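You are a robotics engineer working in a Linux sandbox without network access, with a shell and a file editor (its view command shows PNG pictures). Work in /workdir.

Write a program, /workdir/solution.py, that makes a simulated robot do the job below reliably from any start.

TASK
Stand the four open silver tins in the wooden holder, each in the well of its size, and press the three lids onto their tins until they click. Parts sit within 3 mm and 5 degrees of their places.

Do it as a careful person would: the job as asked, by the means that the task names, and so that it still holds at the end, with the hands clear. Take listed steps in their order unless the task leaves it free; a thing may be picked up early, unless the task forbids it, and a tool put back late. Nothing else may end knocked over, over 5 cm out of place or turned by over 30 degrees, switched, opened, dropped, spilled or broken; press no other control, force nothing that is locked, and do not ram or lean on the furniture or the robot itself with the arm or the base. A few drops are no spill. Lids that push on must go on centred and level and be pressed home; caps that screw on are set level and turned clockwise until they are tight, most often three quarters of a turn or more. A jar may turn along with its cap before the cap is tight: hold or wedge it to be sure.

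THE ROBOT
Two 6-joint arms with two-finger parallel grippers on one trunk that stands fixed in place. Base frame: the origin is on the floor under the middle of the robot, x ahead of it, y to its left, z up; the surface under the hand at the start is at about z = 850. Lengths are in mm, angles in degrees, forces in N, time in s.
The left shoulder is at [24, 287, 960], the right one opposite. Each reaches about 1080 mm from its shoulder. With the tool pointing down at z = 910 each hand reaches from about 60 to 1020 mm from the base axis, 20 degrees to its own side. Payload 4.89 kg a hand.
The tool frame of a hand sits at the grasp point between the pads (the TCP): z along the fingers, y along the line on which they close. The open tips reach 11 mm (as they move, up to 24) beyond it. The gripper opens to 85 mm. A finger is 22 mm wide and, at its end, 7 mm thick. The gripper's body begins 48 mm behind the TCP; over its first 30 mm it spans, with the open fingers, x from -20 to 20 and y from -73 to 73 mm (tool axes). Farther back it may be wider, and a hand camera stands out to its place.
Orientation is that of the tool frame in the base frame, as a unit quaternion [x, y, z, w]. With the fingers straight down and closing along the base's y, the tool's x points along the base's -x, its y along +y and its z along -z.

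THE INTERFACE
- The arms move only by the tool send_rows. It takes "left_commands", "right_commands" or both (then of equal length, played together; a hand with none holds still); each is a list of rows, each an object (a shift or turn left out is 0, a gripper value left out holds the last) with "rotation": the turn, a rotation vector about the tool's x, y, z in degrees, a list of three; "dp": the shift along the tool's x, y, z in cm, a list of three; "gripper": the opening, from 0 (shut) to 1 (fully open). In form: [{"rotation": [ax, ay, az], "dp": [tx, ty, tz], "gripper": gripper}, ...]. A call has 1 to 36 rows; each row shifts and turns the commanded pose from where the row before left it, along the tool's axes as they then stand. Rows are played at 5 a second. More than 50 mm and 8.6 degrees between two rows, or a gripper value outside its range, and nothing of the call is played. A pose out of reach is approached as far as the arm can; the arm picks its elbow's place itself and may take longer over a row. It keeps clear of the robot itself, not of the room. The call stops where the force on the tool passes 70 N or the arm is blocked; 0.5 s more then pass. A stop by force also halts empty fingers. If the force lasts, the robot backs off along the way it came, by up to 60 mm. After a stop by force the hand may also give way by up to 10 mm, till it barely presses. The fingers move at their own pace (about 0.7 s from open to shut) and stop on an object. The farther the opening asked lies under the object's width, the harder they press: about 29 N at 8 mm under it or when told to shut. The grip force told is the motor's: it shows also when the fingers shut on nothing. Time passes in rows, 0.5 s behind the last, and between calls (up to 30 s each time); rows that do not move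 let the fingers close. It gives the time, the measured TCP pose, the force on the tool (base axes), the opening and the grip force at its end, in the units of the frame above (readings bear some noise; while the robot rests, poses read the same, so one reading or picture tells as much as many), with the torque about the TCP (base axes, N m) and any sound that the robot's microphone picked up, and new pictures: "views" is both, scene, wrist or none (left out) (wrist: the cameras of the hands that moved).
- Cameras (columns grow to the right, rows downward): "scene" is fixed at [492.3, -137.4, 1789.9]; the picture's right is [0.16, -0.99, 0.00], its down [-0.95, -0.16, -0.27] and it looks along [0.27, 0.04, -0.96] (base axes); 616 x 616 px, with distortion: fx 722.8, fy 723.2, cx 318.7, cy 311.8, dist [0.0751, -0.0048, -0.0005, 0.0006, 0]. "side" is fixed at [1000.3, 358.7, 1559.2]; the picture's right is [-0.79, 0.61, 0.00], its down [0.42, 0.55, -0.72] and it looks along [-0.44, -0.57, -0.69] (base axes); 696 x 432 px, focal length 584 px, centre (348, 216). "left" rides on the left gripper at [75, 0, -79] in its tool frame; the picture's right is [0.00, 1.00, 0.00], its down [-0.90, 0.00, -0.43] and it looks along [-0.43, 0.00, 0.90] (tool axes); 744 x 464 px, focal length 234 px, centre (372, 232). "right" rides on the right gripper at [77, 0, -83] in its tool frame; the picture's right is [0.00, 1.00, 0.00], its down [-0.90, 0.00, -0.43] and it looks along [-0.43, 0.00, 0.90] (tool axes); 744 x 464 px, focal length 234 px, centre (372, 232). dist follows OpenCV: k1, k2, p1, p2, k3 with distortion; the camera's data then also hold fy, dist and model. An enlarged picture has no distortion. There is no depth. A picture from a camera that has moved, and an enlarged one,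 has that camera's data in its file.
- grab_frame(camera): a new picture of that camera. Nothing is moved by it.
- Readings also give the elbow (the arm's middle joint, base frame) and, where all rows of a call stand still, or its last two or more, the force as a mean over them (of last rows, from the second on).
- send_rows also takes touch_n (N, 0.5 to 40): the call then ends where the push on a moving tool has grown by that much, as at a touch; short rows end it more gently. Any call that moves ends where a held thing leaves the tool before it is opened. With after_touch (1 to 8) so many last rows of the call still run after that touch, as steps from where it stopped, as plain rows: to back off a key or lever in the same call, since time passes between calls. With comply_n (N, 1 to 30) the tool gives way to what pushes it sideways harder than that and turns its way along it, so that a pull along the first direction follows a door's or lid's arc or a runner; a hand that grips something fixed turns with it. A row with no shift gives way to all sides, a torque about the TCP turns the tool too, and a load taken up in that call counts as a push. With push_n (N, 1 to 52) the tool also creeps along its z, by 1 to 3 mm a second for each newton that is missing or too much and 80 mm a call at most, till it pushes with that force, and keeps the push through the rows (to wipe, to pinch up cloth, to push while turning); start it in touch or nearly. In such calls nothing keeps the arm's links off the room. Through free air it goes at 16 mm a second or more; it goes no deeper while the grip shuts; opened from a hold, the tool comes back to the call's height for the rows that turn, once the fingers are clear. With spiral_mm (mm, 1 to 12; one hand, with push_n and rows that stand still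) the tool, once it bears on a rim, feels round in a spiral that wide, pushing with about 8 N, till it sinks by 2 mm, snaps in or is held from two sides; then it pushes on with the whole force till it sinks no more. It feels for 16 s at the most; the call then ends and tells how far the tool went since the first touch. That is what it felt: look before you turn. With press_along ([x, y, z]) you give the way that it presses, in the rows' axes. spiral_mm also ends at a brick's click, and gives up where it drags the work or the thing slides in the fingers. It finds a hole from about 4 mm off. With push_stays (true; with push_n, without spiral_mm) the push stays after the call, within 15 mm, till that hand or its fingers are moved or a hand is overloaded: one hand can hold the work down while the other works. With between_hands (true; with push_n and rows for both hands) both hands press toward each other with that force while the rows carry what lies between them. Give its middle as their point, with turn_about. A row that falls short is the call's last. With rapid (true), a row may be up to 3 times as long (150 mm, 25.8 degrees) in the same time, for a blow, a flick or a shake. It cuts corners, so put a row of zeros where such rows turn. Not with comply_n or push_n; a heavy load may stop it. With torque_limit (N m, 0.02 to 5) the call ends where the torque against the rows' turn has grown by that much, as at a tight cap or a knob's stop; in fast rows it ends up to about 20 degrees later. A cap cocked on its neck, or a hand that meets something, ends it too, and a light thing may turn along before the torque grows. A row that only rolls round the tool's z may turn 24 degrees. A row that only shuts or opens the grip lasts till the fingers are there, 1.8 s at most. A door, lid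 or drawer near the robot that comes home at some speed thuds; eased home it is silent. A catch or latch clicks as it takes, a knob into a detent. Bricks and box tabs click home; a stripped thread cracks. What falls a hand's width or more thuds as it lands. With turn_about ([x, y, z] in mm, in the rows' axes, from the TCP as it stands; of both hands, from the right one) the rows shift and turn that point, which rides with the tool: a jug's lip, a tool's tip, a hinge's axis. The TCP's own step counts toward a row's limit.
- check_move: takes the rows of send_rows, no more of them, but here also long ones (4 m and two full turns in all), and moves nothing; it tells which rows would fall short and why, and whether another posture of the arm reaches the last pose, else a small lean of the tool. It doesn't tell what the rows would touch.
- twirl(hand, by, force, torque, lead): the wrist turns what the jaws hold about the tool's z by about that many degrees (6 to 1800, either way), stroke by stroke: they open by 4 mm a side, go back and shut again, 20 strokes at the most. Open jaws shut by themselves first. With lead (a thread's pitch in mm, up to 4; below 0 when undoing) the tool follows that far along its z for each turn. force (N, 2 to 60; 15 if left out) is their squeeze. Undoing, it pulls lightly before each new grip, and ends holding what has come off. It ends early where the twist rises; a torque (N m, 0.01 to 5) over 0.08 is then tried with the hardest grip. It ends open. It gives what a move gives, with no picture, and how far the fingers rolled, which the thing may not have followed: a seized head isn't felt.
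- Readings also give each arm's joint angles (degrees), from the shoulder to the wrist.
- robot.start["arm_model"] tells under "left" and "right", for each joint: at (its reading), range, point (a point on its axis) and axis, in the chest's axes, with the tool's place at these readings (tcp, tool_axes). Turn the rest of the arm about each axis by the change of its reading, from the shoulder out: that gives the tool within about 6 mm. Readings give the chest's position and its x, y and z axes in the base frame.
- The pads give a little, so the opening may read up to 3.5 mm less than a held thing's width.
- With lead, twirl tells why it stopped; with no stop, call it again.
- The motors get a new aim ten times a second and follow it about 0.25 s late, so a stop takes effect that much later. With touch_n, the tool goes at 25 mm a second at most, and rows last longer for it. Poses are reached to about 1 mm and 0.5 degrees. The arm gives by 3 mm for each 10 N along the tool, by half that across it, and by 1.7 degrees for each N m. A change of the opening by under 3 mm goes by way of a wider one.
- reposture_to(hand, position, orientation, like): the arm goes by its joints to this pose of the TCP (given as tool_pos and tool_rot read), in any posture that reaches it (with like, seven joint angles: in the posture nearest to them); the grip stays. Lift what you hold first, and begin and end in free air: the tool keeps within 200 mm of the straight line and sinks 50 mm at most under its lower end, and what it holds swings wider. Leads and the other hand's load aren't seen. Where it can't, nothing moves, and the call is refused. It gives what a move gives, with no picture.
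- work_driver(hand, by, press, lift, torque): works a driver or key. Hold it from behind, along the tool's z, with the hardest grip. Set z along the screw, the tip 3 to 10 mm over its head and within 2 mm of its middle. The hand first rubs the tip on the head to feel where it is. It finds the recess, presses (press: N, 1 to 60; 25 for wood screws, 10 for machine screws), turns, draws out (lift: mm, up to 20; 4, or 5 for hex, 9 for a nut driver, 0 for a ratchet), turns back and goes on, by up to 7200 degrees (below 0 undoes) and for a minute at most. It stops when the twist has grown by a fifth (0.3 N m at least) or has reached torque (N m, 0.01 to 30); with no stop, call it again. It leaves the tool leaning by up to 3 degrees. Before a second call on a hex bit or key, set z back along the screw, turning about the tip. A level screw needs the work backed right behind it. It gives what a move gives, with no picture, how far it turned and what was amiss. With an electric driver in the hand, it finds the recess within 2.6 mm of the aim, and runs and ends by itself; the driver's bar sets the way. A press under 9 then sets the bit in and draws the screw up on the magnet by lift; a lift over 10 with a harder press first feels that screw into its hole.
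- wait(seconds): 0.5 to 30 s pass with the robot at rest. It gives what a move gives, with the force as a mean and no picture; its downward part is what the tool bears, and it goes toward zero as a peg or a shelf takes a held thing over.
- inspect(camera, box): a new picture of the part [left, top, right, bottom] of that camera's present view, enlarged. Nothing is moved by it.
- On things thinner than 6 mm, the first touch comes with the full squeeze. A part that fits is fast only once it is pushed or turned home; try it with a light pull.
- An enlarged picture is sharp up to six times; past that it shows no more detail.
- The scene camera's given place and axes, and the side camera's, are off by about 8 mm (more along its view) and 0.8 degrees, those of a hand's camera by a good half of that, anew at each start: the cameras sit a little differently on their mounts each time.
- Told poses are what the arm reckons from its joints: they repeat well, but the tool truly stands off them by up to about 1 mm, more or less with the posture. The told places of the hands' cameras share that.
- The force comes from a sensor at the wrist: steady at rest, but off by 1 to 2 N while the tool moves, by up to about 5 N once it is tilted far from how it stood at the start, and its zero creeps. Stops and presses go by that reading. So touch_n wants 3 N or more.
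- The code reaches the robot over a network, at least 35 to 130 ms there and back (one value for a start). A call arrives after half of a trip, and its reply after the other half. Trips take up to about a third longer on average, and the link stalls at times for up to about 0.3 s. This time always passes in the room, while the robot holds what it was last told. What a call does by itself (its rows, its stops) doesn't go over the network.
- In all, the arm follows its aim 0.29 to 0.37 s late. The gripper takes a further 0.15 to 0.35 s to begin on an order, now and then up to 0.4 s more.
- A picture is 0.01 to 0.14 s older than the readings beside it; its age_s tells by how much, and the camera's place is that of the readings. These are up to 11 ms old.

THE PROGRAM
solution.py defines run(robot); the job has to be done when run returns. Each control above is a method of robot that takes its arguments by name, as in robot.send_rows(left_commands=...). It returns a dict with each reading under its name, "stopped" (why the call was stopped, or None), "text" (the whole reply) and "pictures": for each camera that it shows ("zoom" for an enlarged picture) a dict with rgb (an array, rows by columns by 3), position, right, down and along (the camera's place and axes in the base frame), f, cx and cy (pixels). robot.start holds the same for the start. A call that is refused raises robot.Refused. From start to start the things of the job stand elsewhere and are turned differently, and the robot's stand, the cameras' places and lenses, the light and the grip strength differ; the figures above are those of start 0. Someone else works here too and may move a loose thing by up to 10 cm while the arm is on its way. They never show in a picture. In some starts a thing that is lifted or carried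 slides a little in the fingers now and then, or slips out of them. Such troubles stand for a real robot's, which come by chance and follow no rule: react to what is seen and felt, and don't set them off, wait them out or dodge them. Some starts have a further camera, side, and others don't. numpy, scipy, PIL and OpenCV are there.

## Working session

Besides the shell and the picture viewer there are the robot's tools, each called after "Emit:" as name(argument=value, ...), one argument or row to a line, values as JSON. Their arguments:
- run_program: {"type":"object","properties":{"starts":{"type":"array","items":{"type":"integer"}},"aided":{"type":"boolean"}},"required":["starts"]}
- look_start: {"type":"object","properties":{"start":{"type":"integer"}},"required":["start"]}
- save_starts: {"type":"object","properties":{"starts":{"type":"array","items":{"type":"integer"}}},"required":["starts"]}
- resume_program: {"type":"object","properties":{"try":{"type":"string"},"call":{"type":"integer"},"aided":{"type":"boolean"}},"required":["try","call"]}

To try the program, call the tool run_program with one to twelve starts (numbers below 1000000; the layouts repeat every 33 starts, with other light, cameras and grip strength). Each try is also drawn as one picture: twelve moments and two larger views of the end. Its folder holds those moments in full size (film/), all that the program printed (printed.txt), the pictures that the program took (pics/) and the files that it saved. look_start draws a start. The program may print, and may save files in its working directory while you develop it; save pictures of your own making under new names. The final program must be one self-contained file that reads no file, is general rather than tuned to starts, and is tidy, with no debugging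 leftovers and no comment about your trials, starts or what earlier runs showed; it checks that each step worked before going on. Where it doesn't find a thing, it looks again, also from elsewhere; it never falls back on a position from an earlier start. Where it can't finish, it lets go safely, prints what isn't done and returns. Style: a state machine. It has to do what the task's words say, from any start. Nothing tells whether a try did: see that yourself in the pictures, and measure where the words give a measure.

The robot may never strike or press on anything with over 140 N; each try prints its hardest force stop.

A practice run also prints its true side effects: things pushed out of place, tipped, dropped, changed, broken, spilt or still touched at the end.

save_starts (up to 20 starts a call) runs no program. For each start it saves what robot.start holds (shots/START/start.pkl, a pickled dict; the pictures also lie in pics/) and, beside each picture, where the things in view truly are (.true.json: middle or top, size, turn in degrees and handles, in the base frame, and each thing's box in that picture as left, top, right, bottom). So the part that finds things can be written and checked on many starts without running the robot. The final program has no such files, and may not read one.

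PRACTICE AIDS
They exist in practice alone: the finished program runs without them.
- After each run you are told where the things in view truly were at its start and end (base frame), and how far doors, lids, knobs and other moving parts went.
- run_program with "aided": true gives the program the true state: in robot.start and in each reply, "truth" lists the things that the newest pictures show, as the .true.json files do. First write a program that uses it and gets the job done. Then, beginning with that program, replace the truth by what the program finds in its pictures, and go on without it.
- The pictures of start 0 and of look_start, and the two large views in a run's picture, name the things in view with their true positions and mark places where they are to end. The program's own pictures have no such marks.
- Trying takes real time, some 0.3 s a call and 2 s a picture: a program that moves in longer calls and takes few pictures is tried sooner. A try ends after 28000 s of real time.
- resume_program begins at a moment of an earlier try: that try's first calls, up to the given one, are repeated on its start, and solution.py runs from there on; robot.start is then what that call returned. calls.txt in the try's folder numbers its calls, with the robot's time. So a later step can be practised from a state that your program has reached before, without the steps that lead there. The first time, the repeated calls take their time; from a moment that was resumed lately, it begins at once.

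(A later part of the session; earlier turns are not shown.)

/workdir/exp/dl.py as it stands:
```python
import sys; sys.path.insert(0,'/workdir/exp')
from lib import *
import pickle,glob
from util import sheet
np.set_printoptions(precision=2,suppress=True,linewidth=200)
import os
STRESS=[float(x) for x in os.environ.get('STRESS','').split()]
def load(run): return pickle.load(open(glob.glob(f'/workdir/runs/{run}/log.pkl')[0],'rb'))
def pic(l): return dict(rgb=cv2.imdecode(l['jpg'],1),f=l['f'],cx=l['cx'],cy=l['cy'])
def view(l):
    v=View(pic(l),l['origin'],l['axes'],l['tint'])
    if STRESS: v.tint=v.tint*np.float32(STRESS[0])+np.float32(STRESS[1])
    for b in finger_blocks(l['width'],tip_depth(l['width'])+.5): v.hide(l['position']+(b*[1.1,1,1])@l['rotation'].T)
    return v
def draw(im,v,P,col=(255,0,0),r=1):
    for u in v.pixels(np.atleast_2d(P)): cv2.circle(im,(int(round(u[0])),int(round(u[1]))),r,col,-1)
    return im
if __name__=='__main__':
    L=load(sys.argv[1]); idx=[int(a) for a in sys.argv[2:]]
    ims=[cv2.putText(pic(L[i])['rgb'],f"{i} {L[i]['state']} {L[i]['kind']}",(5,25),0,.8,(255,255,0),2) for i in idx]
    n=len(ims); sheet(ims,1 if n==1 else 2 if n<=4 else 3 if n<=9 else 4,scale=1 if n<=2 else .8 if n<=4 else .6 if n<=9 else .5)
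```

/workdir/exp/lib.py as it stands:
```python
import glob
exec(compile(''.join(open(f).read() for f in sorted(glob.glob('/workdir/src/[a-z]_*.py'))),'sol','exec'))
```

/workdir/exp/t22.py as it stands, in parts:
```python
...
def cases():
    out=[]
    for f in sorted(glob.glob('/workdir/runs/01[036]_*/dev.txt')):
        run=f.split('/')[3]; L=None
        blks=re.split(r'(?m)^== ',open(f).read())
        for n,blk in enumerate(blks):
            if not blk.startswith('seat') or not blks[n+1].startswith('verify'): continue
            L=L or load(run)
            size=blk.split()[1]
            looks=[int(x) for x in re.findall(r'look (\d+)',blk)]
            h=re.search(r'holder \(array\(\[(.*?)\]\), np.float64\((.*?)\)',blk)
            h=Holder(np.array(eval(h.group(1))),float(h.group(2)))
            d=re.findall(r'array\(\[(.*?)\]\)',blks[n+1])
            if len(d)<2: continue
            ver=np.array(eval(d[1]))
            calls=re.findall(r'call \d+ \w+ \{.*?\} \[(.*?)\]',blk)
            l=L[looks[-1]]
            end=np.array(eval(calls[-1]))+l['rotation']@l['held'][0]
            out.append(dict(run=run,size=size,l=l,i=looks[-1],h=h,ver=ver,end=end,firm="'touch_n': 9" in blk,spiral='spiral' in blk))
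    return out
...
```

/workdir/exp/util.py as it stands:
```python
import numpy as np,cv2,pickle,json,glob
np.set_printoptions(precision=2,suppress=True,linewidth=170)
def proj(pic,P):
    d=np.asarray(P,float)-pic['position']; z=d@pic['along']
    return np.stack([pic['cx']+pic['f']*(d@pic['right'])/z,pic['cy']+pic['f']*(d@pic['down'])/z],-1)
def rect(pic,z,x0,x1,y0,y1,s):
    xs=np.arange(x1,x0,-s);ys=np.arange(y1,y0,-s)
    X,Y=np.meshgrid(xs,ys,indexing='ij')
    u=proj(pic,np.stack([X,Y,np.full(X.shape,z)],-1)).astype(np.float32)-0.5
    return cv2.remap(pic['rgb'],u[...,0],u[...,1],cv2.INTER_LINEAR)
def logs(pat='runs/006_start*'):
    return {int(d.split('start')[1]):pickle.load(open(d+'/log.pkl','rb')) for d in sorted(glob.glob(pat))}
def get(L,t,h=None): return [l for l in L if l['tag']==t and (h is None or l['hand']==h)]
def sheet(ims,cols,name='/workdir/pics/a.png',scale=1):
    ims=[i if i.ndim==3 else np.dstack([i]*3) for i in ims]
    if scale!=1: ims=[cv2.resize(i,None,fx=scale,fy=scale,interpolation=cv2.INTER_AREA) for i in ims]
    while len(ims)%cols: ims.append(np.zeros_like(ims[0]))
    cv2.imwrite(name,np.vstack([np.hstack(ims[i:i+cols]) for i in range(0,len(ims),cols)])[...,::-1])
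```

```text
truly, at the start (base frame, mm): tiny silver tin middle [666.0, -46.0, 873.0], turned -152.0 degrees; small silver tin middle [801.0, -57.0, 873.0], turned -94.0 degrees; silver disc tin middle [731.0, -35.0, 871.0], turned -109.0 degrees; large silver tin middle [771.0, -165.0, 874.0], turned 119.0 degrees; tiny silver lid middle [640.0, 45.0, 855.0], turned -90.0 degrees; small silver lid middle [627.0, 101.0, 855.0], turned -46.0 degrees; large silver lid middle [632.0, 204.0, 855.0], turned -97.0 degrees; glass bowl middle [666.0, -267.0, 890.0], turned -94.0 degrees; small binder clip jaw middle [665.0, -272.0, 874.0], turned to -0.0 degrees (shut 0.0, open 38.0); small binder clip middle [665.0, -272.0, 872.0], turned -113.0 degrees; small binder clip jaw middle [685.0, -282.0, 879.0], turned to -0.0 degrees (shut 0.0, open 38.0); pick-up magnet middle [640.0, 270.0, 872.0], turned -90.0 degrees; kitchen scale tare button middle [664.0, 345.0, 869.0], slid to -0.0 (shut 0.0, open 2.0); plywood base board middle [795.0, -136.0, 856.0], turned -89.0 degrees; kitchen scale middle [750.0, 400.0, 859.0], turned -90.0 degrees; wooden disc holder middle [775.0, 145.0, 861.0], turned -90.0 degrees
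truly, at the end (base frame, mm): tiny silver tin middle [740.0, 181.0, 874.0], turned -132.0 degrees; small silver tin middle [740.0, 110.0, 874.0], turned -85.0 degrees; silver disc tin middle [811.0, 182.0, 873.0], turned -129.0 degrees; large silver tin middle [812.0, 109.0, 876.0], turned 139.0 degrees; tiny silver lid middle [740.0, 181.0, 881.0], turned -20.0 degrees; small silver lid middle [740.0, 110.0, 881.0], turned -77.0 degrees; large silver lid middle [812.0, 109.0, 884.0], turned -57.0 degrees; kitchen scale tare button middle [664.0, 345.0, 869.0], slid to -0.0 (shut 0.0, open 2.0); pick-up magnet middle [640.0, 270.0, 872.0], turned -90.0 degrees; cell tester spring contact middle [636.0, 605.0, 869.0], slid to -0.0 (shut 0.0, open 1.0); glass bowl middle [666.0, -267.0, 890.0], turned -94.0 degrees; small binder clip lever middle [669.0, -277.0, 879.0], turned to -0.0 degrees (shut 0.0, open 160.0); small binder clip jaw middle [665.0, -272.0, 874.0], turned to -0.0 degrees (shut 0.0, open 38.0); small binder clip middle [665.0, -272.0, 872.0], turned -113.0 degrees; cell tester test button middle [690.0, 544.0, 876.0], slid to -0.0 (shut 0.0, open 5.0); small binder clip jaw middle [685.0, -282.0, 879.0], turned to -0.0 degrees (shut 0.0, open 38.0)
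truly, parts that move: small binder clip jaw turns from 0 (shut) to 38 (open) degrees: -0 at the start, -0 to -0 on the way, -0 at the end; small binder clip jaw turns from 0 (shut) to 38 (open) degrees: -0 at the start, -0 to -0 on the way, -0 at the end; kitchen scale tare button slides from 0 (shut) to 2 (open) mm: -0 at the start, -0 to -0 on the way, -0 at the end; cell tester test button slides from 0 (shut) to 5 (open) mm: -0 at the start, -0 to -0 on the way, -0 at the end; cell tester spring contact slides from 0 (shut) to 1 (open) mm: -0 at the start, -0 to -0 on the way, -0 at the end; bend of the ribbon cable turns from -80 (shut) to 80 (open) degrees: 0 at the start, 0 to 0 on the way, 0 at the end; bend of the ribbon cable turns from -80 (shut) to 80 (open) degrees: 0 at the start, 0 to 0 on the way, 0 at the end; bend of the ribbon cable turns from -80 (shut) to 80 (open) degrees: 0.1 at the start, 0.1 to 0.1 on the way, 0.1 at the end
All four tins stand in their wells, and the lids are on. t 372.2

start 103: the program ran to its end; ended at 360 s after 229 calls; force stops 0; side effects: none; picture: runs/017_start103/film.png
truly, at the start (base frame, mm): tiny silver tin middle [754.0, -89.0, 873.0], turned -116.0 degrees; small silver tin middle [928.0, -131.0, 873.0], turned 11.0 degrees; silver disc tin middle [833.0, -122.0, 871.0], turned -93.0 degrees; large silver tin middle [902.0, -229.0, 874.0], turned -35.0 degrees; tiny silver lid middle [717.0, 5.0, 855.0], turned -90.0 degrees; small silver lid middle [761.0, 66.0, 855.0], turned -80.0 degrees; large silver lid middle [738.0, 139.0, 855.0], turned -98.0 degrees; pick-up magnet middle [740.0, 220.0, 872.0], turned -90.0 degrees; glass bowl middle [783.0, -325.0, 890.0],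 turned -93.0 degrees; small binder clip jaw middle [782.0, -330.0, 874.0], turned to -0.0 degrees (shut 0.0, open 38.0); small binder clip lever middle [786.0, -336.0, 879.0], turned to -0.0 degrees (shut 0.0, open 160.0); small binder clip lever middle [786.0, -336.0, 876.0], turned to -0.0 degrees (shut 0.0, open 160.0); kitchen scale tare button middle [764.0, 295.0, 869.0], slid to -0.0 (shut 0.0, open 2.0); small binder clip jaw middle [802.0, -340.0, 879.0], turned to -0.0 degrees (shut 0.0, open 38.0)
truly, at the end (base frame, mm): tiny silver tin middle [840.0, 131.0, 874.0], turned -96.0 degrees; small silver tin middle [840.0, 59.0, 874.0], turned 30.0 degrees; silver disc tin middle [911.0, 130.0, 873.0], turned -123.0 degrees; large silver tin middle [911.0, 60.0, 876.0], turned -16.0 degrees; tiny silver lid middle [840.0, 131.0, 881.0], turned -89.0 degrees; small silver lid middle [840.0, 59.0, 881.0], turned -111.0 degrees; large silver lid middle [911.0, 60.0, 884.0], turned -80.0 degrees; glass bowl middle [783.0, -325.0, 890.0], turned -93.0 degrees; cell tester middle [769.0, 525.0, 862.0], turned -90.0 degrees; kitchen scale tare button middle [764.0, 295.0, 869.0], slid to -0.0 (shut 0.0, open 2.0); small binder clip lever middle [786.0, -336.0, 879.0], turned to -0.0 degrees (shut 0.0, open 160.0); cell tester test button middle [790.0, 494.0, 876.0], slid to -0.0 (shut 0.0, open 5.0); small binder clip jaw middle [782.0, -330.0, 874.0], turned to -0.0 degrees (shut 0.0, open 38.0); small binder clip lever middle [786.0, -336.0, 876.0], turned to -0.0 degrees (shut 0.0, open 160.0); pick-up magnet middle [740.0, 220.0, 872.0], turned -90.0 degrees; small binder clip jaw middle [802.0, -340.0, 879.0], turned to -0.0 degrees (shut 0.0, open 38.0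)
truly, parts that move: small binder clip jaw turns from 0 (shut) to 38 (open) degrees: -0 at the start, -0 to -0 on the way, -0 at the end; small binder clip lever turns from 0 (shut) to 160 (open) degrees: -0 at the start, -0 to -0 on the way, -0 at the end; small binder clip lever turns from 0 (shut) to 160 (open) degrees: -0 at the start, -0 to -0 on the way, -0 at the end; kitchen scale tare button slides from 0 (shut) to 2 (open) mm: -0 at the start, -0 to -0 on the way, -0 at the end; small binder clip jaw turns from 0 (shut) to 38 (open) degrees: -0 at the start, -0 to -0 on the way, -0 at the end; cell tester test button slides from 0 (shut) to 5 (open) mm: -0 at the start, -0 to -0 on the way, -0 at the end; small binder clip jaw turns from 0 (shut) to 38 (open) degrees: -0 at the start, -0 to -0 on the way, -0 at the end; bend of the ribbon cable turns from -80 (shut) to 80 (open) degrees: 0 at the start, 0 to 0 on the way, 0 at the end
pick (small tin): the small tin isn't where it was expected
seat (small tin): it slipped out of the fingers
All four tins stand in their wells, and the lids are on. t 360.1

start 104: the program ran to its end; ended at 359 s after 214 calls; force stops 0; side effects: none; picture: runs/017_start104/film.png
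truly, at the start (base frame, mm): tiny silver tin middle [756.0, -286.0, 873.0], turned 44.0 degrees; small silver tin middle [930.0, -167.0, 873.0], turned 149.0 degrees; silver disc tin middle [843.0, -192.0, 871.0], turned -147.0 degrees; large silver tin middle [911.0, -324.0, 874.0], turned 75.0 degrees; tiny silver lid middle [740.0, -55.0, 855.0], turned -90.0 degrees; small silver lid middle [753.0, 19.0, 855.0], turned -75.0 degrees; large silver lid middle [733.0, 104.0, 855.0], turned -86.0 degrees; pick-up magnet middle [740.0, 170.0, 872.0], turned -90.0 degrees; kitchen scale tare button middle [764.0, 245.0, 869.0], slid to -0.0 (shut 0.0, open 2.0); glass bowl middle [799.0, -384.0, 890.0], turned -90.0 degrees; small binder clip jaw middle [798.0, -389.0, 874.0], turned to -0.0 degrees (shut 0.0, open 38.0); small binder clip middle [798.0, -389.0, 872.0], turned -109.0 degrees; small binder clip lever middle [802.0, -394.0, 879.0], turned to -0.0 degrees (shut 0.0, open 160.0); wooden disc holder middle [875.0, 45.0, 861.0], turned -90.0 degrees; kitchen scale middle [850.0, 300.0, 859.0], turned -90.0 degrees
truly, at the end (base frame, mm): tiny silver tin middle [839.0, 80.0, 874.0], turned 94.0 degrees; small silver tin middle [840.0, 9.0, 874.0], turned 159.0 degrees; silver disc tin middle [910.0, 82.0, 873.0], turned -116.0 degrees; large silver tin middle [912.0, 8.0, 876.0], turned 95.0 degrees; tiny silver lid middle [839.0, 80.0, 881.0], turned -70.0 degrees; small silver lid middle [840.0, 9.0, 881.0], turned -65.0 degrees; large silver lid middle [912.0, 8.0, 884.0], turned -35.0 degrees; cell tester spring contact middle [736.0, 505.0, 869.0], slid to -0.0 (shut 0.0, open 1.0); cell tester middle [769.0, 475.0, 862.0], turned -90.0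 degrees; cell tester test button middle [790.0, 444.0, 876.0], slid to -0.0 (shut 0.0, open 5.0); aa battery middle [737.0, 600.0, 857.0], turned -82.0 degrees; glass bowl middle [799.0, -384.0, 890.0], turned -90.0 degrees; small binder clip jaw middle [798.0, -389.0, 874.0], turned to -0.0 degrees (shut 0.0, open 38.0); small binder clip middle [798.0, -389.0, 872.0], turned -109.0 degrees; small binder clip lever middle [802.0, -394.0, 879.0], turned to -0.0 degrees (shut 0.0, open 160.0)
truly, parts that move: kitchen scale tare button slides from 0 (shut) to 2 (open) mm: -0 at the start, -0 to -0 on the way, -0 at the end; small binder clip jaw turns from 0 (shut) to 38 (open) degrees: -0 at the start, -0 to -0 on the way, -0 at the end; small binder clip lever turns from 0 (shut) to 160 (open) degrees: -0 at the start, -0 to -0 on the way, -0 at the end; small binder clip jaw turns from 0 (shut) to 38 (open) degrees: -0 at the start, -0 to -0 on the way, -0 at the end; small binder clip jaw turns from 0 (shut) to 38 (open) degrees: -0 at the start, -0 to -0 on the way, -0 at the end; cell tester spring contact slides from 0 (shut) to 1 (open) mm: -0 at the start, -0 to -0 on the way, -0 at the end; cell tester test button slides from 0 (shut) to 5 (open) mm: -0 at the start, -0 to -0 on the way, -0 at the end; bend of the ribbon cable turns from -80 (shut) to 80 (open) degrees: 0 at the start, 0 to 0 on the way, 0 at the end
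All four tins stand in their wells, and the lids are on. t 358.6

start 105: the program ran to its end; ended at 357 s after 213 calls; force stops 0; side effects: none; picture: runs/017_start105/film.png
truly, at the start (base frame, mm): tiny silver tin middle [759.0, -167.0, 873.0], turned 136.0 degrees; small silver tin middle [920.0, -165.0, 873.0], turned -90.0 degrees; silver disc tin middle [837.0, -178.0, 871.0], turned -90.0 degrees; large silver tin middle [885.0, -265.0, 874.0], turned -90.0 degrees; tiny silver lid middle [740.0, -55.0, 855.0], turned -90.0 degrees; small silver lid middle [730.0, 3.0, 855.0], turned -72.0 degrees; large silver lid middle [757.0, 89.0, 855.0], turned -97.0 degrees; glass bowl middle [799.0, -384.0, 890.0], turned -90.0 degrees; small binder clip lever middle [802.0, -394.0, 879.0], turned to -0.0 degrees (shut 0.0, open 160.0); small binder clip jaw middle [798.0, -389.0, 874.0], turned to -0.0 degrees (shut 0.0, open 38.0); small binder clip middle [798.0, -388.0, 872.0], turned -109.0 degrees; small binder clip jaw middle [819.0, -397.0, 879.0], turned to -0.0 degrees (shut 0.0, open 38.0); tied cable bundle middle [907.0, -482.0, 861.0], turned -90.0 degrees; pick-up magnet middle [740.0, 170.0, 872.0], turned -90.0 degrees; kitchen scale tare button middle [764.0, 245.0, 869.0], slid to -0.0 (shut 0.0, open 2.0); plywood base board middle [919.0, -245.0, 856.0], turned -85.0 degrees
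truly, at the end (base frame, mm): tiny silver tin middle [840.0, 81.0, 874.0], turned 156.0 degrees; small silver tin middle [840.0, 8.0, 874.0], turned -81.0 degrees; silver disc tin middle [912.0, 80.0, 873.0], turned -119.0 degrees; large silver tin middle [910.0, 8.0, 876.0], turned -69.0 degrees; tiny silver lid middle [840.0, 81.0, 881.0], turned -59.0 degrees; small silver lid middle [840.0, 8.0, 881.0], turned -72.0 degrees; large silver lid middle [910.0, 8.0, 884.0], turned -36.0 degrees; cell tester middle [769.0, 475.0, 862.0], turned -90.0 degrees; cell tester test button middle [790.0, 444.0, 876.0], slid to -0.0 (shut 0.0, open 5.0); aa battery middle [737.0, 600.0, 857.0], turned -82.0 degrees; glass bowl middle [799.0, -384.0, 890.0], turned -90.0 degrees; small binder clip jaw middle [798.0, -389.0, 874.0], turned to -0.0 degrees (shut 0.0, open 38.0); small binder clip middle [798.0, -388.0, 872.0], turned -109.0 degrees; small binder clip lever middle [802.0, -394.0, 879.0], turned to -0.0 degrees (shut 0.0, open 160.0)
truly, parts that move: small binder clip lever turns from 0 (shut) to 160 (open) degrees: -0 at the start, -0 to -0 on the way, -0 at the end; small binder clip jaw turns from 0 (shut) to 38 (open) degrees: -0 at the start, -0 to -0 on the way, -0 at the end; small binder clip jaw turns from 0 (shut) to 38 (open) degrees: -0 at the start, -0 to -0 on the way, -0 at the end; kitchen scale tare button slides from 0 (shut) to 2 (open) mm: -0 at the start, -0 to -0 on the way, -0 at the end; small binder clip jaw turns from 0 (shut) to 38 (open) degrees: -0 at the start, -0 to -0 on the way, -0 at the end; cell tester test button slides from 0 (shut) to 5 (open) mm: -0 at the start, -0 to -0 on the way, -0 at the end; bend of the ribbon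 cable turns from -80 (shut) to 80 (open) degrees: 0 at the start, 0 to 0 on the way, 0 at the end; small binder clip lever turns from 0 (shut) to 160 (open) degrees: -0 at the start, -0 to -0 on the way, -0 at the end
All four tins stand in their wells, and the lids are on. t 357.4

start 106: the program ran to its end; ended at 342 s after 212 calls; force stops 0; side effects: none; picture: runs/017_start106/film.png
truly, at the start (base frame, mm): tiny silver tin middle [659.0, -216.0, 873.0], turned 16.0 degrees; small silver tin middle [820.0, -165.0, 873.0], turned -90.0 degrees; silver disc tin middle [722.0, -144.0, 871.0], turned -126.0 degrees; large silver tin middle [785.0, -265.0, 874.0], turned -90.0 degrees; tiny silver lid middle [640.0, -55.0, 855.0], turned -90.0 degrees; small silver lid middle [625.0, 19.0, 855.0], turned 18.0 degrees; large silver lid middle [644.0, 98.0, 855.0], turned -94.0 degrees; pick-up magnet middle [640.0, 170.0, 872.0], turned -90.0 degrees; kitchen scale tare button middle [664.0, 245.0, 869.0], slid to -0.0 (shut 0.0, open 2.0); glass bowl middle [699.0, -384.0, 890.0], turned -90.0 degrees; small binder clip lever middle [702.0, -394.0, 879.0], turned to -0.0 degrees (shut 0.0, open 160.0); small binder clip jaw middle [698.0, -389.0, 874.0], turned to -0.0 degrees (shut 0.0, open 38.0); small binder clip lever middle [702.0, -393.0, 876.0], turned to -0.0 degrees (shut 0.0, open 160.0); kitchen scale middle [750.0, 300.0, 859.0], turned -90.0 degrees; small binder clip jaw middle [719.0, -397.0, 879.0], turned to -0.0 degrees (shut 0.0, open 38.0); small binder clip middle [719.0, -397.0, 877.0], turned 77.0 degrees
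truly, at the end (base frame, mm): tiny silver tin middle [739.0, 82.0, 874.0], turned 36.0 degrees; small silver tin middle [740.0, 9.0, 874.0], turned -80.0 degrees; silver disc tin middle [811.0, 81.0, 873.0], turned -147.0 degrees; large silver tin middle [811.0, 9.0, 876.0], turned -69.0 degrees; tiny silver lid middle [739.0, 82.0, 881.0], turned -80.0 degrees; small silver lid middle [740.0, 9.0, 881.0], turned 58.0 degrees; large silver lid middle [811.0, 9.0, 884.0], turned -94.0 degrees; cell tester middle [669.0, 475.0, 862.0], turned -90.0 degrees; cell tester test button middle [690.0, 444.0, 876.0], slid to -0.0 (shut 0.0, open 5.0); glass bowl middle [699.0, -384.0, 890.0], turned -90.0 degrees; small binder clip lever middle [702.0, -394.0, 879.0], turned to -0.0 degrees (shut 0.0, open 160.0); small binder clip jaw middle [698.0, -389.0, 874.0], turned to -0.0 degrees (shut 0.0, open 38.0); small binder clip lever middle [702.0, -393.0, 876.0], turned to -0.0 degrees (shut 0.0, open 160.0); aa battery middle [637.0, 600.0, 857.0], turned -82.0 degrees; small binder clip jaw middle [719.0, -397.0, 879.0], turned to -0.0 degrees (shut 0.0, open 38.0); small binder clip middle [719.0, -397.0, 877.0], turned 77.0 degrees
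truly, parts that move: kitchen scale tare button slides from 0 (shut) to 2 (open) mm: -0 at the start, -0 to -0 on the way, -0 at the end; small binder clip lever turns from 0 (shut) to 160 (open) degrees: -0 at the start, -0 to -0 on the way, -0 at the end; small binder clip jaw turns from 0 (shut) to 38 (open) degrees: -0 at the start, -0 to -0 on the way, -0 at the end; small binder clip lever turns from 0 (shut) to 160 (open) degrees: -0 at the start, -0 to -0 on the way, -0 at the end; small binder clip jaw turns from 0 (shut) to 38 (open) degrees: -0 at the start, -0 to -0 on the way, -0 at the end; cell tester test button slides from 0 (shut) to 5 (open) mm: -0 at the start, -0 to -0 on the way, -0 at the end; small binder clip jaw turns from 0 (shut) to 38 (open) degrees: -0 at the start, -0 to -0 on the way, -0 at the end; bend of the ribbon cable turns from -80 (shut) to 80 (open) degrees: 0 at the start, 0 to 0 on the way, 0 at the end
All four tins stand in their wells, and the lids are on. t 341.5

start 107: the program ran to its end; ended at 379 s after 226 calls; force stops 0; side effects: none; picture: runs/017_start107/film.png
truly, at the start (base frame, mm): tiny silver tin middle [667.0, -135.0, 873.0], turned -52.0 degrees; small silver tin middle [838.0, -117.0, 873.0], turned -93.0 degrees; silver disc tin middle [763.0, -119.0, 871.0], turned -126.0 degrees; large silver tin middle [812.0, -210.0, 874.0], turned -50.0 degrees; tiny silver lid middle [690.0, 2.0, 855.0], turned 155.0 degrees; small silver lid middle [693.0, 73.0, 855.0], turned -89.0 degrees; large silver lid middle [671.0, 146.0, 855.0], turned 161.0 degrees; pick-up magnet middle [690.0, 220.0, 872.0], turned -90.0 degrees; kitchen scale tare button middle [714.0, 295.0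, 869.0], slid to -0.0 (shut 0.0, open 2.0); glass bowl middle [706.0, -329.0, 890.0], turned -93.0 degrees; small binder clip lever middle [709.0, -339.0, 879.0], turned to -0.0 degrees (shut 0.0, open 160.0); small binder clip jaw middle [705.0, -334.0, 874.0], turned to -0.0 degrees (shut 0.0, open 38.0); small binder clip lever middle [709.0, -339.0, 876.0], turned to -0.0 degrees (shut 0.0, open 160.0); small binder clip middle [705.0, -334.0, 872.0], turned -112.0 degrees; wooden disc holder middle [825.0, 95.0, 861.0], turned -90.0 degrees; small binder clip jaw middle [725.0, -344.0, 879.0], turned to -0.0 degrees (shut 0.0, open 38.0)
truly, at the end (base frame, mm): tiny silver tin middle [790.0, 131.0, 874.0], turned -32.0 degrees; small silver tin middle [790.0, 59.0, 874.0], turned -72.0 degrees; silver disc tin middle [861.0, 130.0, 873.0], turned -146.0 degrees; large silver tin middle [862.0, 58.0, 876.0], turned -39.0 degrees; tiny silver lid middle [790.0, 131.0, 881.0], turned 155.0 degrees; small silver lid middle [790.0, 59.0, 881.0], turned -99.0 degrees; large silver lid middle [862.0, 58.0, 884.0], turned 162.0 degrees; glass bowl middle [706.0, -329.0, 890.0], turned -93.0 degrees; small binder clip lever middle [709.0, -339.0, 879.0], turned to -0.0 degrees (shut 0.0, open 160.0); small binder clip jaw middle [705.0, -334.0, 874.0], turned to -0.0 degrees (shut 0.0, open 38.0); small binder clip lever middle [709.0, -339.0, 876.0], turned to -0.0 degrees (shut 0.0, open 160.0); small binder clip middle [705.0, -334.0, 872.0], turned -112.0 degrees; small binder clip jaw middle [725.0, -344.0, 879.0], turned to -0.0 degrees (shut 0.0, open 38.0); small binder clip middle [725.0, -344.0, 877.0], turned 74.0 degrees; cell tester test button middle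 [740.0, 494.0, 876.0], slid to -0.0 (shut 0.0, open 5.0); cell tester middle [719.0, 525.0, 862.0], turned -90.0 degrees
truly, parts that move: kitchen scale tare button slides from 0 (shut) to 2 (open) mm: -0 at the start, -0 to -0 on the way, -0 at the end; small binder clip lever turns from 0 (shut) to 160 (open) degrees: -0 at the start, -0 to -0 on the way, -0 at the end; small binder clip jaw turns from 0 (shut) to 38 (open) degrees: -0 at the start, -0 to -0 on the way, -0 at the end; small binder clip lever turns from 0 (shut) to 160 (open) degrees: -0 at the start, -0 to -0 on the way, -0 at the end; small binder clip jaw turns from 0 (shut) to 38 (open) degrees: -0 at the start, -0 to -0 on the way, -0 at the end; cell tester test button slides from 0 (shut) to 5 (open) mm: -0 at the start, -0 to -0 on the way, -0 at the end; small binder clip lever turns from 0 (shut) to 160 (open) degrees: -0 at the start, -0 to -0 on the way, -0 at the end; small binder clip lever turns from 0 (shut) to 160 (open) degrees: -0 at the start, -0 to -0 on the way, -0 at the end
pick (large lid): the large lid isn't where it was expected
All four tins stand in their wells, and the lids are on. t 378.6

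start 110: the program ran to its end; ended at 401 s after 234 calls; force stops 0; side effects: none; picture: runs/017_start110/film.png
truly, at the start (base frame, mm): tiny silver tin middle [674.0, -278.0, 863.0], turned 93.0 degrees; small silver tin middle [876.0, -182.0, 873.0], turned 12.0 degrees; silver disc tin middle [777.0, -164.0, 871.0], turned 43.0 degrees; large silver tin middle [835.0, -265.0, 874.0], turned -90.0 degrees; tiny silver lid middle [677.0, -50.0, 855.0], turned -93.0 degrees; small silver lid middle [674.0, 9.0, 855.0], turned -122.0 degrees; large silver lid middle [686.0, 98.0, 855.0], turned -98.0 degrees; pick-up magnet middle [690.0, 170.0, 872.0], turned -90.0 degrees; glass bowl middle [749.0, -384.0, 890.0], turned -90.0 degrees; small binder clip lever middle [752.0, -394.0, 879.0], turned to -0.0 degrees (shut 0.0, open 160.0); small binder clip jaw middle [748.0, -389.0, 874.0], turned to -0.0 degrees (shut 0.0, open 38.0); small binder clip lever middle [752.0, -394.0, 876.0], turned to -0.0 degrees (shut 0.0, open 160.0); small binder clip middle [748.0, -389.0, 872.0], turned -109.0 degrees; small binder clip jaw middle [769.0, -398.0, 879.0], turned to -0.0 degrees (shut 0.0, open 38.0); small binder clip middle [769.0, -398.0, 877.0], turned 77.0 degrees; kitchen scale tare button middle [714.0, 245.0, 869.0], slid to -0.0 (shut 0.0, open 2.0)
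truly, at the end (base frame, mm): tiny silver tin middle [790.0, 82.0, 874.0], turned 123.0 degrees; small silver tin middle [790.0, 9.0, 874.0], turned 22.0 degrees; silver disc tin middle [861.0, 81.0, 873.0], turned 14.0 degrees; large silver tin middle [861.0, 9.0, 876.0], turned -70.0 degrees; tiny silver lid middle [790.0, 82.0, 881.0], turned -83.0 degrees; small silver lid middle [790.0, 9.0, 881.0], turned -122.0 degrees; large silver lid middle [861.0, 9.0, 884.0], turned -99.0 degrees; cell tester spring contact middle [686.0, 505.0, 869.0], slid to -0.0 (shut 0.0, open 1.0); cell tester middle [719.0, 475.0, 862.0], turned -90.0 degrees; cell tester test button middle [740.0, 444.0, 876.0], slid to -0.0 (shut 0.0, open 5.0); glass bowl middle [749.0, -384.0, 890.0], turned -90.0 degrees; aa battery middle [687.0, 600.0, 857.0], turned -82.0 degrees; small binder clip jaw middle [748.0, -389.0, 874.0], turned to -0.0 degrees (shut 0.0, open 38.0); small binder clip lever middle [752.0, -394.0, 879.0], turned to -0.0 degrees (shut 0.0, open 160.0); small binder clip middle [748.0, -389.0, 872.0], turned -109.0 degrees; small binder clip lever middle [752.0, -394.0, 876.0], turned to -0.0 degrees (shut 0.0, open 160.0)
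truly, parts that move: small binder clip lever turns from 0 (shut) to 160 (open) degrees: -0 at the start, -0 to -0 on the way, -0 at the end; small binder clip jaw turns from 0 (shut) to 38 (open) degrees: -0 at the start, -0 to -0 on the way, -0 at the end; small binder clip lever turns from 0 (shut) to 160 (open) degrees: -0 at the start, -0 to -0 on the way, -0 at the end; small binder clip jaw turns from 0 (shut) to 38 (open) degrees: -0 at the start, -0 to -0 on the way, -0 at the end; kitchen scale tare button slides from 0 (shut) to 2 (open) mm: -0 at the start, -0 to -0 on the way, -0 at the end; small binder clip jaw turns from 0 (shut) to 38 (open) degrees: -0 at the start, -0 to -0 on the way, -0 at the end; cell tester spring contact slides from 0 (shut) to 1 (open) mm: -0 at the start, -0 to -0 on the way, -0 at the end; cell tester test button slides from 0 (shut) to 5 (open) mm: -0 at the start, -0 to -0 on the way, -0 at the end
All four tins stand in their wells, and the lids are on. t 401.4

start 113: the program ran to its end; ended at 388 s after 228 calls; force stops 0; side effects: none; picture: runs/017_start113/film.png
truly, at the start (base frame, mm): tiny silver tin middle [703.0, -49.0, 873.0], turned 109.0 degrees; small silver tin middle [849.0, -37.0, 873.0], turned -3.0 degrees; silver disc tin middle [786.0, -73.0, 871.0], turned -95.0 degrees; large silver tin middle [844.0, -227.0, 874.0], turned 119.0 degrees; tiny silver lid middle [666.0, 57.0, 855.0], turned -99.0 degrees; small silver lid middle [751.0, 269.0, 855.0], turned -35.0 degrees; large silver lid middle [688.0, 191.0, 855.0], turned -89.0 degrees; glass bowl middle [732.0, -275.0, 890.0], turned -95.0 degrees; small binder clip lever middle [735.0, -285.0, 879.0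], turned to -0.0 degrees (shut 0.0, open 160.0); small binder clip jaw middle [731.0, -280.0, 874.0], turned to -0.0 degrees (shut 0.0, open 38.0); small binder clip lever middle [735.0, -285.0, 876.0], turned to -0.0 degrees (shut 0.0, open 160.0); small binder clip middle [730.0, -279.0, 872.0], turned -114.0 degrees; small binder clip jaw middle [751.0, -290.0, 879.0], turned to -0.0 degrees (shut 0.0, open 38.0); small binder clip middle [751.0, -290.0, 877.0], turned 72.0 degrees; plywood base board middle [862.0, -146.0, 856.0], turned -90.0 degrees; pick-up magnet middle [690.0, 270.0, 872.0], turned -90.0 degrees
truly, at the end (base frame, mm): tiny silver tin middle [788.0, 181.0, 874.0], turned 130.0 degrees; small silver tin middle [789.0, 109.0, 874.0], turned 20.0 degrees; silver disc tin middle [859.0, 182.0, 873.0], turned -35.0 degrees; large silver tin middle [861.0, 111.0, 876.0], turned 149.0 degrees; tiny silver lid middle [788.0, 181.0, 881.0], turned -109.0 degrees; small silver lid middle [789.0, 109.0, 881.0], turned -95.0 degrees; large silver lid middle [861.0, 111.0, 884.0], turned -39.0 degrees; kitchen scale tare button middle [714.0, 345.0, 869.0], slid to -0.0 (shut 0.0, open 2.0); pick-up magnet middle [690.0, 270.0, 872.0], turned -90.0 degrees; cell tester test button middle [740.0, 544.0, 876.0], slid to -0.0 (shut 0.0, open 5.0); glass bowl middle [732.0, -275.0, 890.0], turned -95.0 degrees; cell tester middle [719.0, 575.0, 862.0], turned -90.0 degrees; small binder clip lever middle [735.0, -285.0, 879.0], turned to -0.0 degrees (shut 0.0, open 160.0); small binder clip lever middle [735.0, -285.0, 876.0], turned to -0.0 degrees (shut 0.0, open 160.0); small binder clip jaw middle [731.0, -280.0, 874.0], turned to -0.0 degrees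 (shut 0.0, open 38.0); small binder clip middle [730.0, -279.0, 872.0], turned -114.0 degrees
truly, parts that move: small binder clip lever turns from 0 (shut) to 160 (open) degrees: -0 at the start, -0 to -0 on the way, -0 at the end; small binder clip jaw turns from 0 (shut) to 38 (open) degrees: -0 at the start, -0 to -0 on the way, -0 at the end; small binder clip lever turns from 0 (shut) to 160 (open) degrees: -0 at the start, -0 to -0 on the way, -0 at the end; small binder clip jaw turns from 0 (shut) to 38 (open) degrees: -0 at the start, -0 to -0 on the way, -0 at the end; kitchen scale tare button slides from 0 (shut) to 2 (open) mm: -0 at the start, -0 to -0 on the way, -0 at the end; small binder clip jaw turns from 0 (shut) to 38 (open) degrees: -0 at the start, -0 to -0 on the way, -0 at the end; cell tester test button slides from 0 (shut) to 5 (open) mm: -0 at the start, -0 to -0 on the way, -0 at the end; bend of the ribbon cable turns from -80 (shut) to 80 (open) degrees: 0 at the start, 0 to 0 on the way, 0 at the end
pick (medium tin): the medium tin isn't where it was expected
All four tins stand in their wells, and the lids are on. t 387.5

start 118: the program ran to its end; ended at 457 s after 266 calls; force stops 0; side effects: none; picture: runs/017_start118/film.png
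truly, at the start (base frame, mm): tiny silver tin middle [669.0, -64.0, 863.0], turned -89.0 degrees; small silver tin middle [867.0, -19.0, 873.0], turned -93.0 degrees; silver disc tin middle [783.0, -28.0, 871.0], turned -93.0 degrees; large silver tin middle [849.0, -146.0, 874.0], turned 146.0 degrees; tiny silver lid middle [690.0, 95.0, 855.0], turned -90.0 degrees; small silver lid middle [692.0, 147.0, 855.0], turned 172.0 degrees; large silver lid middle [675.0, 240.0, 855.0], turned 106.0 degrees; glass bowl middle [736.0, -232.0, 890.0], turned -93.0 degrees; small binder clip lever middle [739.0, -242.0, 879.0], turned to -0.0 degrees (shut 0.0, open 160.0); small binder clip jaw middle [735.0, -237.0, 874.0], turned to -0.0 degrees (shut 0.0, open 38.0); small binder clip lever middle [739.0, -242.0, 876.0], turned to -0.0 degrees (shut 0.0, open 160.0); small binder clip middle [734.0, -237.0, 872.0], turned -112.0 degrees; pick-up magnet middle [690.0, 320.0, 872.0], turned -90.0 degrees; small binder clip jaw middle [755.0, -247.0, 879.0], turned to -0.0 degrees (shut 0.0, open 38.0); small binder clip middle [755.0, -246.0, 877.0], turned 74.0 degrees; kitchen scale tare button middle [714.0, 395.0, 869.0], slid to -0.0 (shut 0.0, open 2.0)
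truly, at the end (base frame, mm): tiny silver tin middle [791.0, 230.0, 874.0], turned -35.0 degrees; small silver tin middle [791.0, 159.0, 874.0], turned -78.0 degrees; silver disc tin middle [862.0, 230.0, 873.0], turned -123.0 degrees; large silver tin middle [863.0, 158.0, 876.0], turned 166.0 degrees; tiny silver lid middle [791.0, 230.0, 881.0], turned -60.0 degrees; small silver lid middle [791.0, 159.0, 881.0], turned -128.0 degrees; large silver lid middle [863.0, 158.0, 884.0], turned -1.0 degrees; pick-up magnet middle [690.0, 320.0, 872.0], turned -90.0 degrees; kitchen scale tare button middle [714.0, 395.0, 869.0], slid to -0.0 (shut 0.0, open 2.0); foam screen wiper middle [730.0, -570.0, 865.0]; cell tester test button middle [740.0, 594.0, 876.0], slid to -0.0 (shut 0.0, open 5.0); glass bowl middle [736.0, -232.0, 890.0], turned -93.0 degrees; cell tester middle [719.0, 625.0, 862.0], turned -90.0 degrees; usb stick middle [700.0, -650.0, 854.0], turned -65.0 degrees; small binder clip lever middle [739.0, -242.0, 879.0], turned to -0.0 degrees (shut 0.0, open 160.0); small binder clip lever middle [739.0, -242.0, 876.0], turned to -0.0 degrees (shut 0.0, open 160.0)
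truly, parts that move: small binder clip lever turns from 0 (shut) to 160 (open) degrees: -0 at the start, -0 to -0 on the way, -0 at the end; small binder clip jaw turns from 0 (shut) to 38 (open) degrees: -0 at the start, -0 to -0 on the way, -0 at the end; small binder clip lever turns from 0 (shut) to 160 (open) degrees: -0 at the start, -0 to -0 on the way, -0 at the end; small binder clip jaw turns from 0 (shut) to 38 (open) degrees: -0 at the start, -0 to -0 on the way, -0 at the end; kitchen scale tare button slides from 0 (shut) to 2 (open) mm: -0 at the start, -0 to -0 on the way, -0 at the end; small binder clip jaw turns from 0 (shut) to 38 (open) degrees: -0 at the start, -0 to -0 on the way, -0 at the end; cell tester test button slides from 0 (shut) to 5 (open) mm: -0 at the start, -0 to -0 on the way, -0 at the end; bend of the ribbon cable turns from -80 (shut) to 80 (open) degrees: 0 at the start, 0 to 0 on the way, 0 at the end
pick (small tin): the small tin isn't where it was expected
seat (small tin): it slipped out of the fingers
All four tins stand in their wells, and the lids are on. t 457.0
```

```bash
cd /workdir
awk '/== pick tiny lid/{p=1} p' runs/017_start100/dev.txt | sed "s/np.float64//g; s/array//g; s/  */ /g" | cut -c1-260 | grep -v '== choose' | head -110
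```

```text
== pick tiny lid t=293.1 n=182
 plan [739.7 -5. 855. ] tilt 0 brg 0 ('left', ([739.7, -5. , 875.9]), -30, 0, ([839.4, 131.9, 901.4]), -10, 0, 'TO_GOAL', 6.3)
 look 52 left [739.8 -5. 920.7]
 disc (([ 0. , -0.2, 0. ]), 'r 13.77/13.90 sh 0.97', ([739.7, -5.2, 860. ]))
 call 187 left {'touch_n': 4.0} [739.8, -5.1, 875.4] F [0.1, -0.4, -0.4] w 39.9 []
 call 188 left {} [739.7, -5.2, 875.5] F [0.6, -0.4, 0.7] w 29.2 []
 look 53 left [739.7 -5.2 875.5]
== cap tiny lid t=303.0 n=189
 call 191 left {} [828.1, 116.1, 953.4] F [0.6, -1.8, -0.4] w 0.0 stopped in row 7 (left hand): the held thing left the tool; []
cap (tiny lid): it slipped out of the fingers
== recover tiny lid t=307.0 n=191
 look 54 left [ 837.2 157.5 1060.7]
 look 55 left [ 818.7 75.1 1062.1]
 holder (([875.9, 96.2, 872. ]), (-0.2))
 scene [('medium tin', [911, 131, 873], 0, 0.1), ('tiny tin', [840, 132, 874], 0, 0.1), ('large lid', [910, 59, 884], 0, 0.0), ('small lid', [840, 59, 880], 0, 0.2), ('tiny lid', [781, 205, 855], 0, 2.8)] n 21 bowls [[798.0, -334.0]]
== locate tiny lid t=310.5 n=195
 look 56 left [786.1 246.8 994.6]
 look 57 left [776.7 162.9 994.8]
 holder (([876. , 94.4, 872. ]), (0.18))
 scene [('medium tin', [911, 131, 873], 0, 0.1), ('tiny tin', [840, 132, 874], 0, 0.1), ('large lid', [910, 59, 884], 0, 0.0), ('small lid', [840, 59, 880], 0, 0.2), ('tiny lid', [781, 205, 855], 180, 2.7)] n 22 bowls [[798.0, -334.0]]
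== pick tiny lid t=315.3 n=199
 plan [780.9 204.9 855. ] tilt 180 brg -180 ('right', ([785.2, 193.2, 875.8]), -70, -50, ([570.7, 6.2, 875.8]), 30, -50, 'TO_OTHER_HAND', 11.9)
 look 58 right [785.3 193.3 920.8]
 disc (([ 0.6, -0.1, 0. ]), 'r 14.43/14.60 sh 1.00', ([781.6, 204.7, 860. ]))
 call 205 right {'touch_n': 4.0} [785.8, 192.6, 876.1] F [-1.9, -0.4, -0.5] w 39.9 []
 call 206 right {} [785.9, 192.6, 876.2] F [-1.6, -0.2, -0.2] w 29.6 []
== turn_over tiny lid t=331.0 n=206
 look 59 left [ 561.3 150.9 1265.8]
 disc None
 call 214 left {'touch_n': 4.0} [760.2, 169.3, 1010.1] F [0.0, -0.4, -0.4] w 45.1 stopped in row 3 (left hand): the force on the tool changed []
 call 215 left {} [759.5, 168.8, 1010.6] F [0.6, -0.8, -0.3] w 57.1 []
turn_over (tiny lid): the fingers met something on the way down
== recover tiny lid t=353.1 n=218
== set_down tiny lid t=354.6 n=219
 call 223 right {'touch_n': 4.0} [572.8, 0.1, 876.4] F [-0.8, -0.2, 0.1] w 29.6 stopped in row 10 (right hand): the force on the tool change []
 call 224 right {} [572.8, 0.1, 876.4] F [-0.7, -0.5, 0.2] w 38.9 []
== locate tiny lid t=366.3 n=225
 look 60 right [539.7 36.2 995.1]
 look 61 right [580.1 -36.2 995.2]
 scene [('medium tin', [911, 131, 873], 0, 0.1), ('tiny tin', [840, 132, 874], 0, 0.1), ('large lid', [910, 59, 884], 0, 0.0), ('small lid', [840, 59, 880], 0, 0.2), ('tiny lid', [559, 0, 855], 180, 2.5)] n 22 bowls [[798.0, -334.0]]
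== pick tiny lid t=372.1 n=230
 plan [559. -0.3 855. ] tilt 180 brg -180 ('left', ([569.8, -6.5, 875.8]), -30, -50, ([570.7, -6.2, 875.8]), -30, -50, 'TO_OTHER_HAND', 9.9)
 look 62 left [570.1 -6.8 921. ]
 disc (([1.1, 0.3, 0. ]), 'r 14.39/14.60 sh 0.99', ([560.1, 0. , 860. ]))
 call 236 left {'touch_n': 4.0} [570.6, -6.3, 875.8] F [-1.0, -1.1, -2.9] w 40.3 []
 call 237 left {} [570.6, -6.3, 875.8] F [-1.0, -1.4, -3.0] w 29.6 []
== turn_over tiny lid t=385.8 n=237
 look 63 right [ 559.4 -149.1 1266. ]
 disc (([-0.7, -1.4, 0. ]), 'r 14.68/13.90 sh 0.43', ([ 558.3, -151.6, 1205.4]))
 handover [ 559. -150.2 1200.4] tilt 0.4
 call 245 right {'touch_n': 4.0} [558.7, -150.3, 1221.2] F [-0.4, 0.3, 0.1] w 45.1 []
 call 246 right {} [558.8, -150.4, 1221.1] F [0.1, 0.1, 0.3] w 29.2 []
 call 247 left {} [549.4, -142.1, 1179.6] F [-6.7, 3.9, 2.2] w 41.6 []
== set_down tiny lid t=415.6 n=250
set_down (tiny lid): it slipped out of the fingers
== recover tiny lid t=422.3 n=253
 call 254 right {} [559.9, 0.4, 885.7] F [-0.3, 0.5, -0.2] w 19.9 []
 look 64 right [ 538.6 36.8 1061.9]
 look 65 right [ 581. -36. 1062.2]
 scene [('medium tin', [911, 131, 873], 0, 0.1), ('tiny tin', [840, 132, 874], 0, 0.1), ('large lid', [910, 59, 884], 0, 0.0), ('small lid', [840, 59, 880], 0, 0.2), ('tiny lid', [559, -1, 855], 0, 0.1)] n 22 bowls [[798.0, -334.0]]
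== locate tiny lid t=430.5 n=260
 look 66 right [538.6 36.4 994.7]
 look 67 right [580.2 -37.7 994.8]
 scene [('medium tin', [911, 131, 873], 0, 0.1), ('tiny tin', [840, 132, 874], 0, 0.1), ('large lid', [910, 59, 884], 0, 0.0), ('small lid', [840, 59, 880], 0, 0.2), ('tiny lid', [559, -1, 855], 0, 0.1)] n 22 bowls [[798.0, -334.0]]
== pick tiny lid t=434.7 n=264
 plan [559.5 -0.6 855. ] tilt 0 brg 0 ('left', ([559.5, -0.6, 875.9]), -30, 0, ([839.8, 130.3, 901.4]), -90, 0, 'TO_GOAL', 6.4)
 look 68 left [559.6 -0. 921.5]
 disc (([ 0.6, -0.1, 0. ]), 'r 13.75/13.90 sh 0.97', ([560.1, -0.7, 860. ]))
 call 270 left {'touch_n': 4.0} [559.8, -0.8, 875.8] F [0.6, -1.0, 0.1] w 40.3 []
 call 271 left {} [560.4, -0.0, 875.9] F [-0.1, -1.6, 0.4] w 29.2 []
 look 69 left [560.4 -0. 875.9]
== cap tiny lid t=448.8 n=272
 look 70 left [840.2 130.2 946.8]
 grip zero 0.78 [(0.0, 0.78, [0.0, 0.0]), (-6.0, 0.67, [-3.0, 3.5]), (6.0, 0.56, [-5.5, 5.5])]
 look 71 left [840.2 130.2 946.8]
 disc (([-0.1, 1.9, 0. ]), 'r 13.00/13.10 sh 0.96', ([839.7, 132.1, 884.5]))
 call 280 left {'touch_n': 4.0} [839.7, 131.9, 902.9] F [0.5, -1.2, 0.7] w 29.2 stopped in row 15 (left hand): the force on the tool changed []
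 call 281 left {'touch_n': 14} [840.0, 131.6, 901.7] F [-0.4, -1.1, 2.2] w 29.2 snap stopped in row 11 (left hand): the force on the tool changed []
 call 282 left {} [839.8, 131.2, 900.8] F [-0.2, -1.2, -0.2] w 38.0 []
== verify tiny lid t=468.9 n=283
 look 72 left [839.6 130.8 956.1]
 disc (([0.1, 1.4, 0. ]), 'r 13.82/13.90 sh 0.97', ([839.9, 131.7, 885.5]))
== press tiny lid t=473.5 n=286
 call 289 left {'touch_n': 30} [840.9, 130.8, 909.3] F [1.1, -1.0, 2.1] w 0.0 stopped in row 29 (left hand): the force on the tool changed []
== inspect tiny lid t=484.9 n=290
 look 73 left [ 881.7 136.3 1001. ]
 look 74 left [ 856.4 55.2 1002.3]
 holder (([875.1, 95.7, 872. ]), (-0.09))
 scene [('medium tin', [910, 131, 873], 0, 0.4), ('large lid', [910, 58, 884], 0, 0.0), ('small lid', [840, 58, 880], 0, 0.0), ('tiny lid', [839, 131, 880], 0, 0.0)] n 23 bowls [[798.0, -334.0]]
== finish tiny lid t=488.1 n=294
All four tins stand in their wells, and the lids are on.
```

```bash
cd /workdir && sed -n 205,220p runs/017_start100/calls.txt; ls runs/017_start100/film; python3 exp/dl.py 017_start100 59 63
```

```text
205 329.5 s send_rows
206 331.0 s send_rows
207 332.9 s send_rows
208 334.0 s send_rows
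209 334.9 s send_rows
210 336.8 s send_rows
211 339.2 s send_rows
212 339.3 s inspect
213 345.0 s send_rows
214 346.2 s send_rows
215 347.5 s send_rows
216 349.1 s send_rows
217 350.1 s send_rows
218 353.1 s send_rows
219 354.6 s send_rows
220 357.4 s send_rows
00_0s.png
01_24s.png
02_50s.png
03_79s.png
04_106s.png
05_135s.png
06_173s.png
07_216s.png
08_269s.png
09_337s.png
10_419s.png
11_493s.png
```

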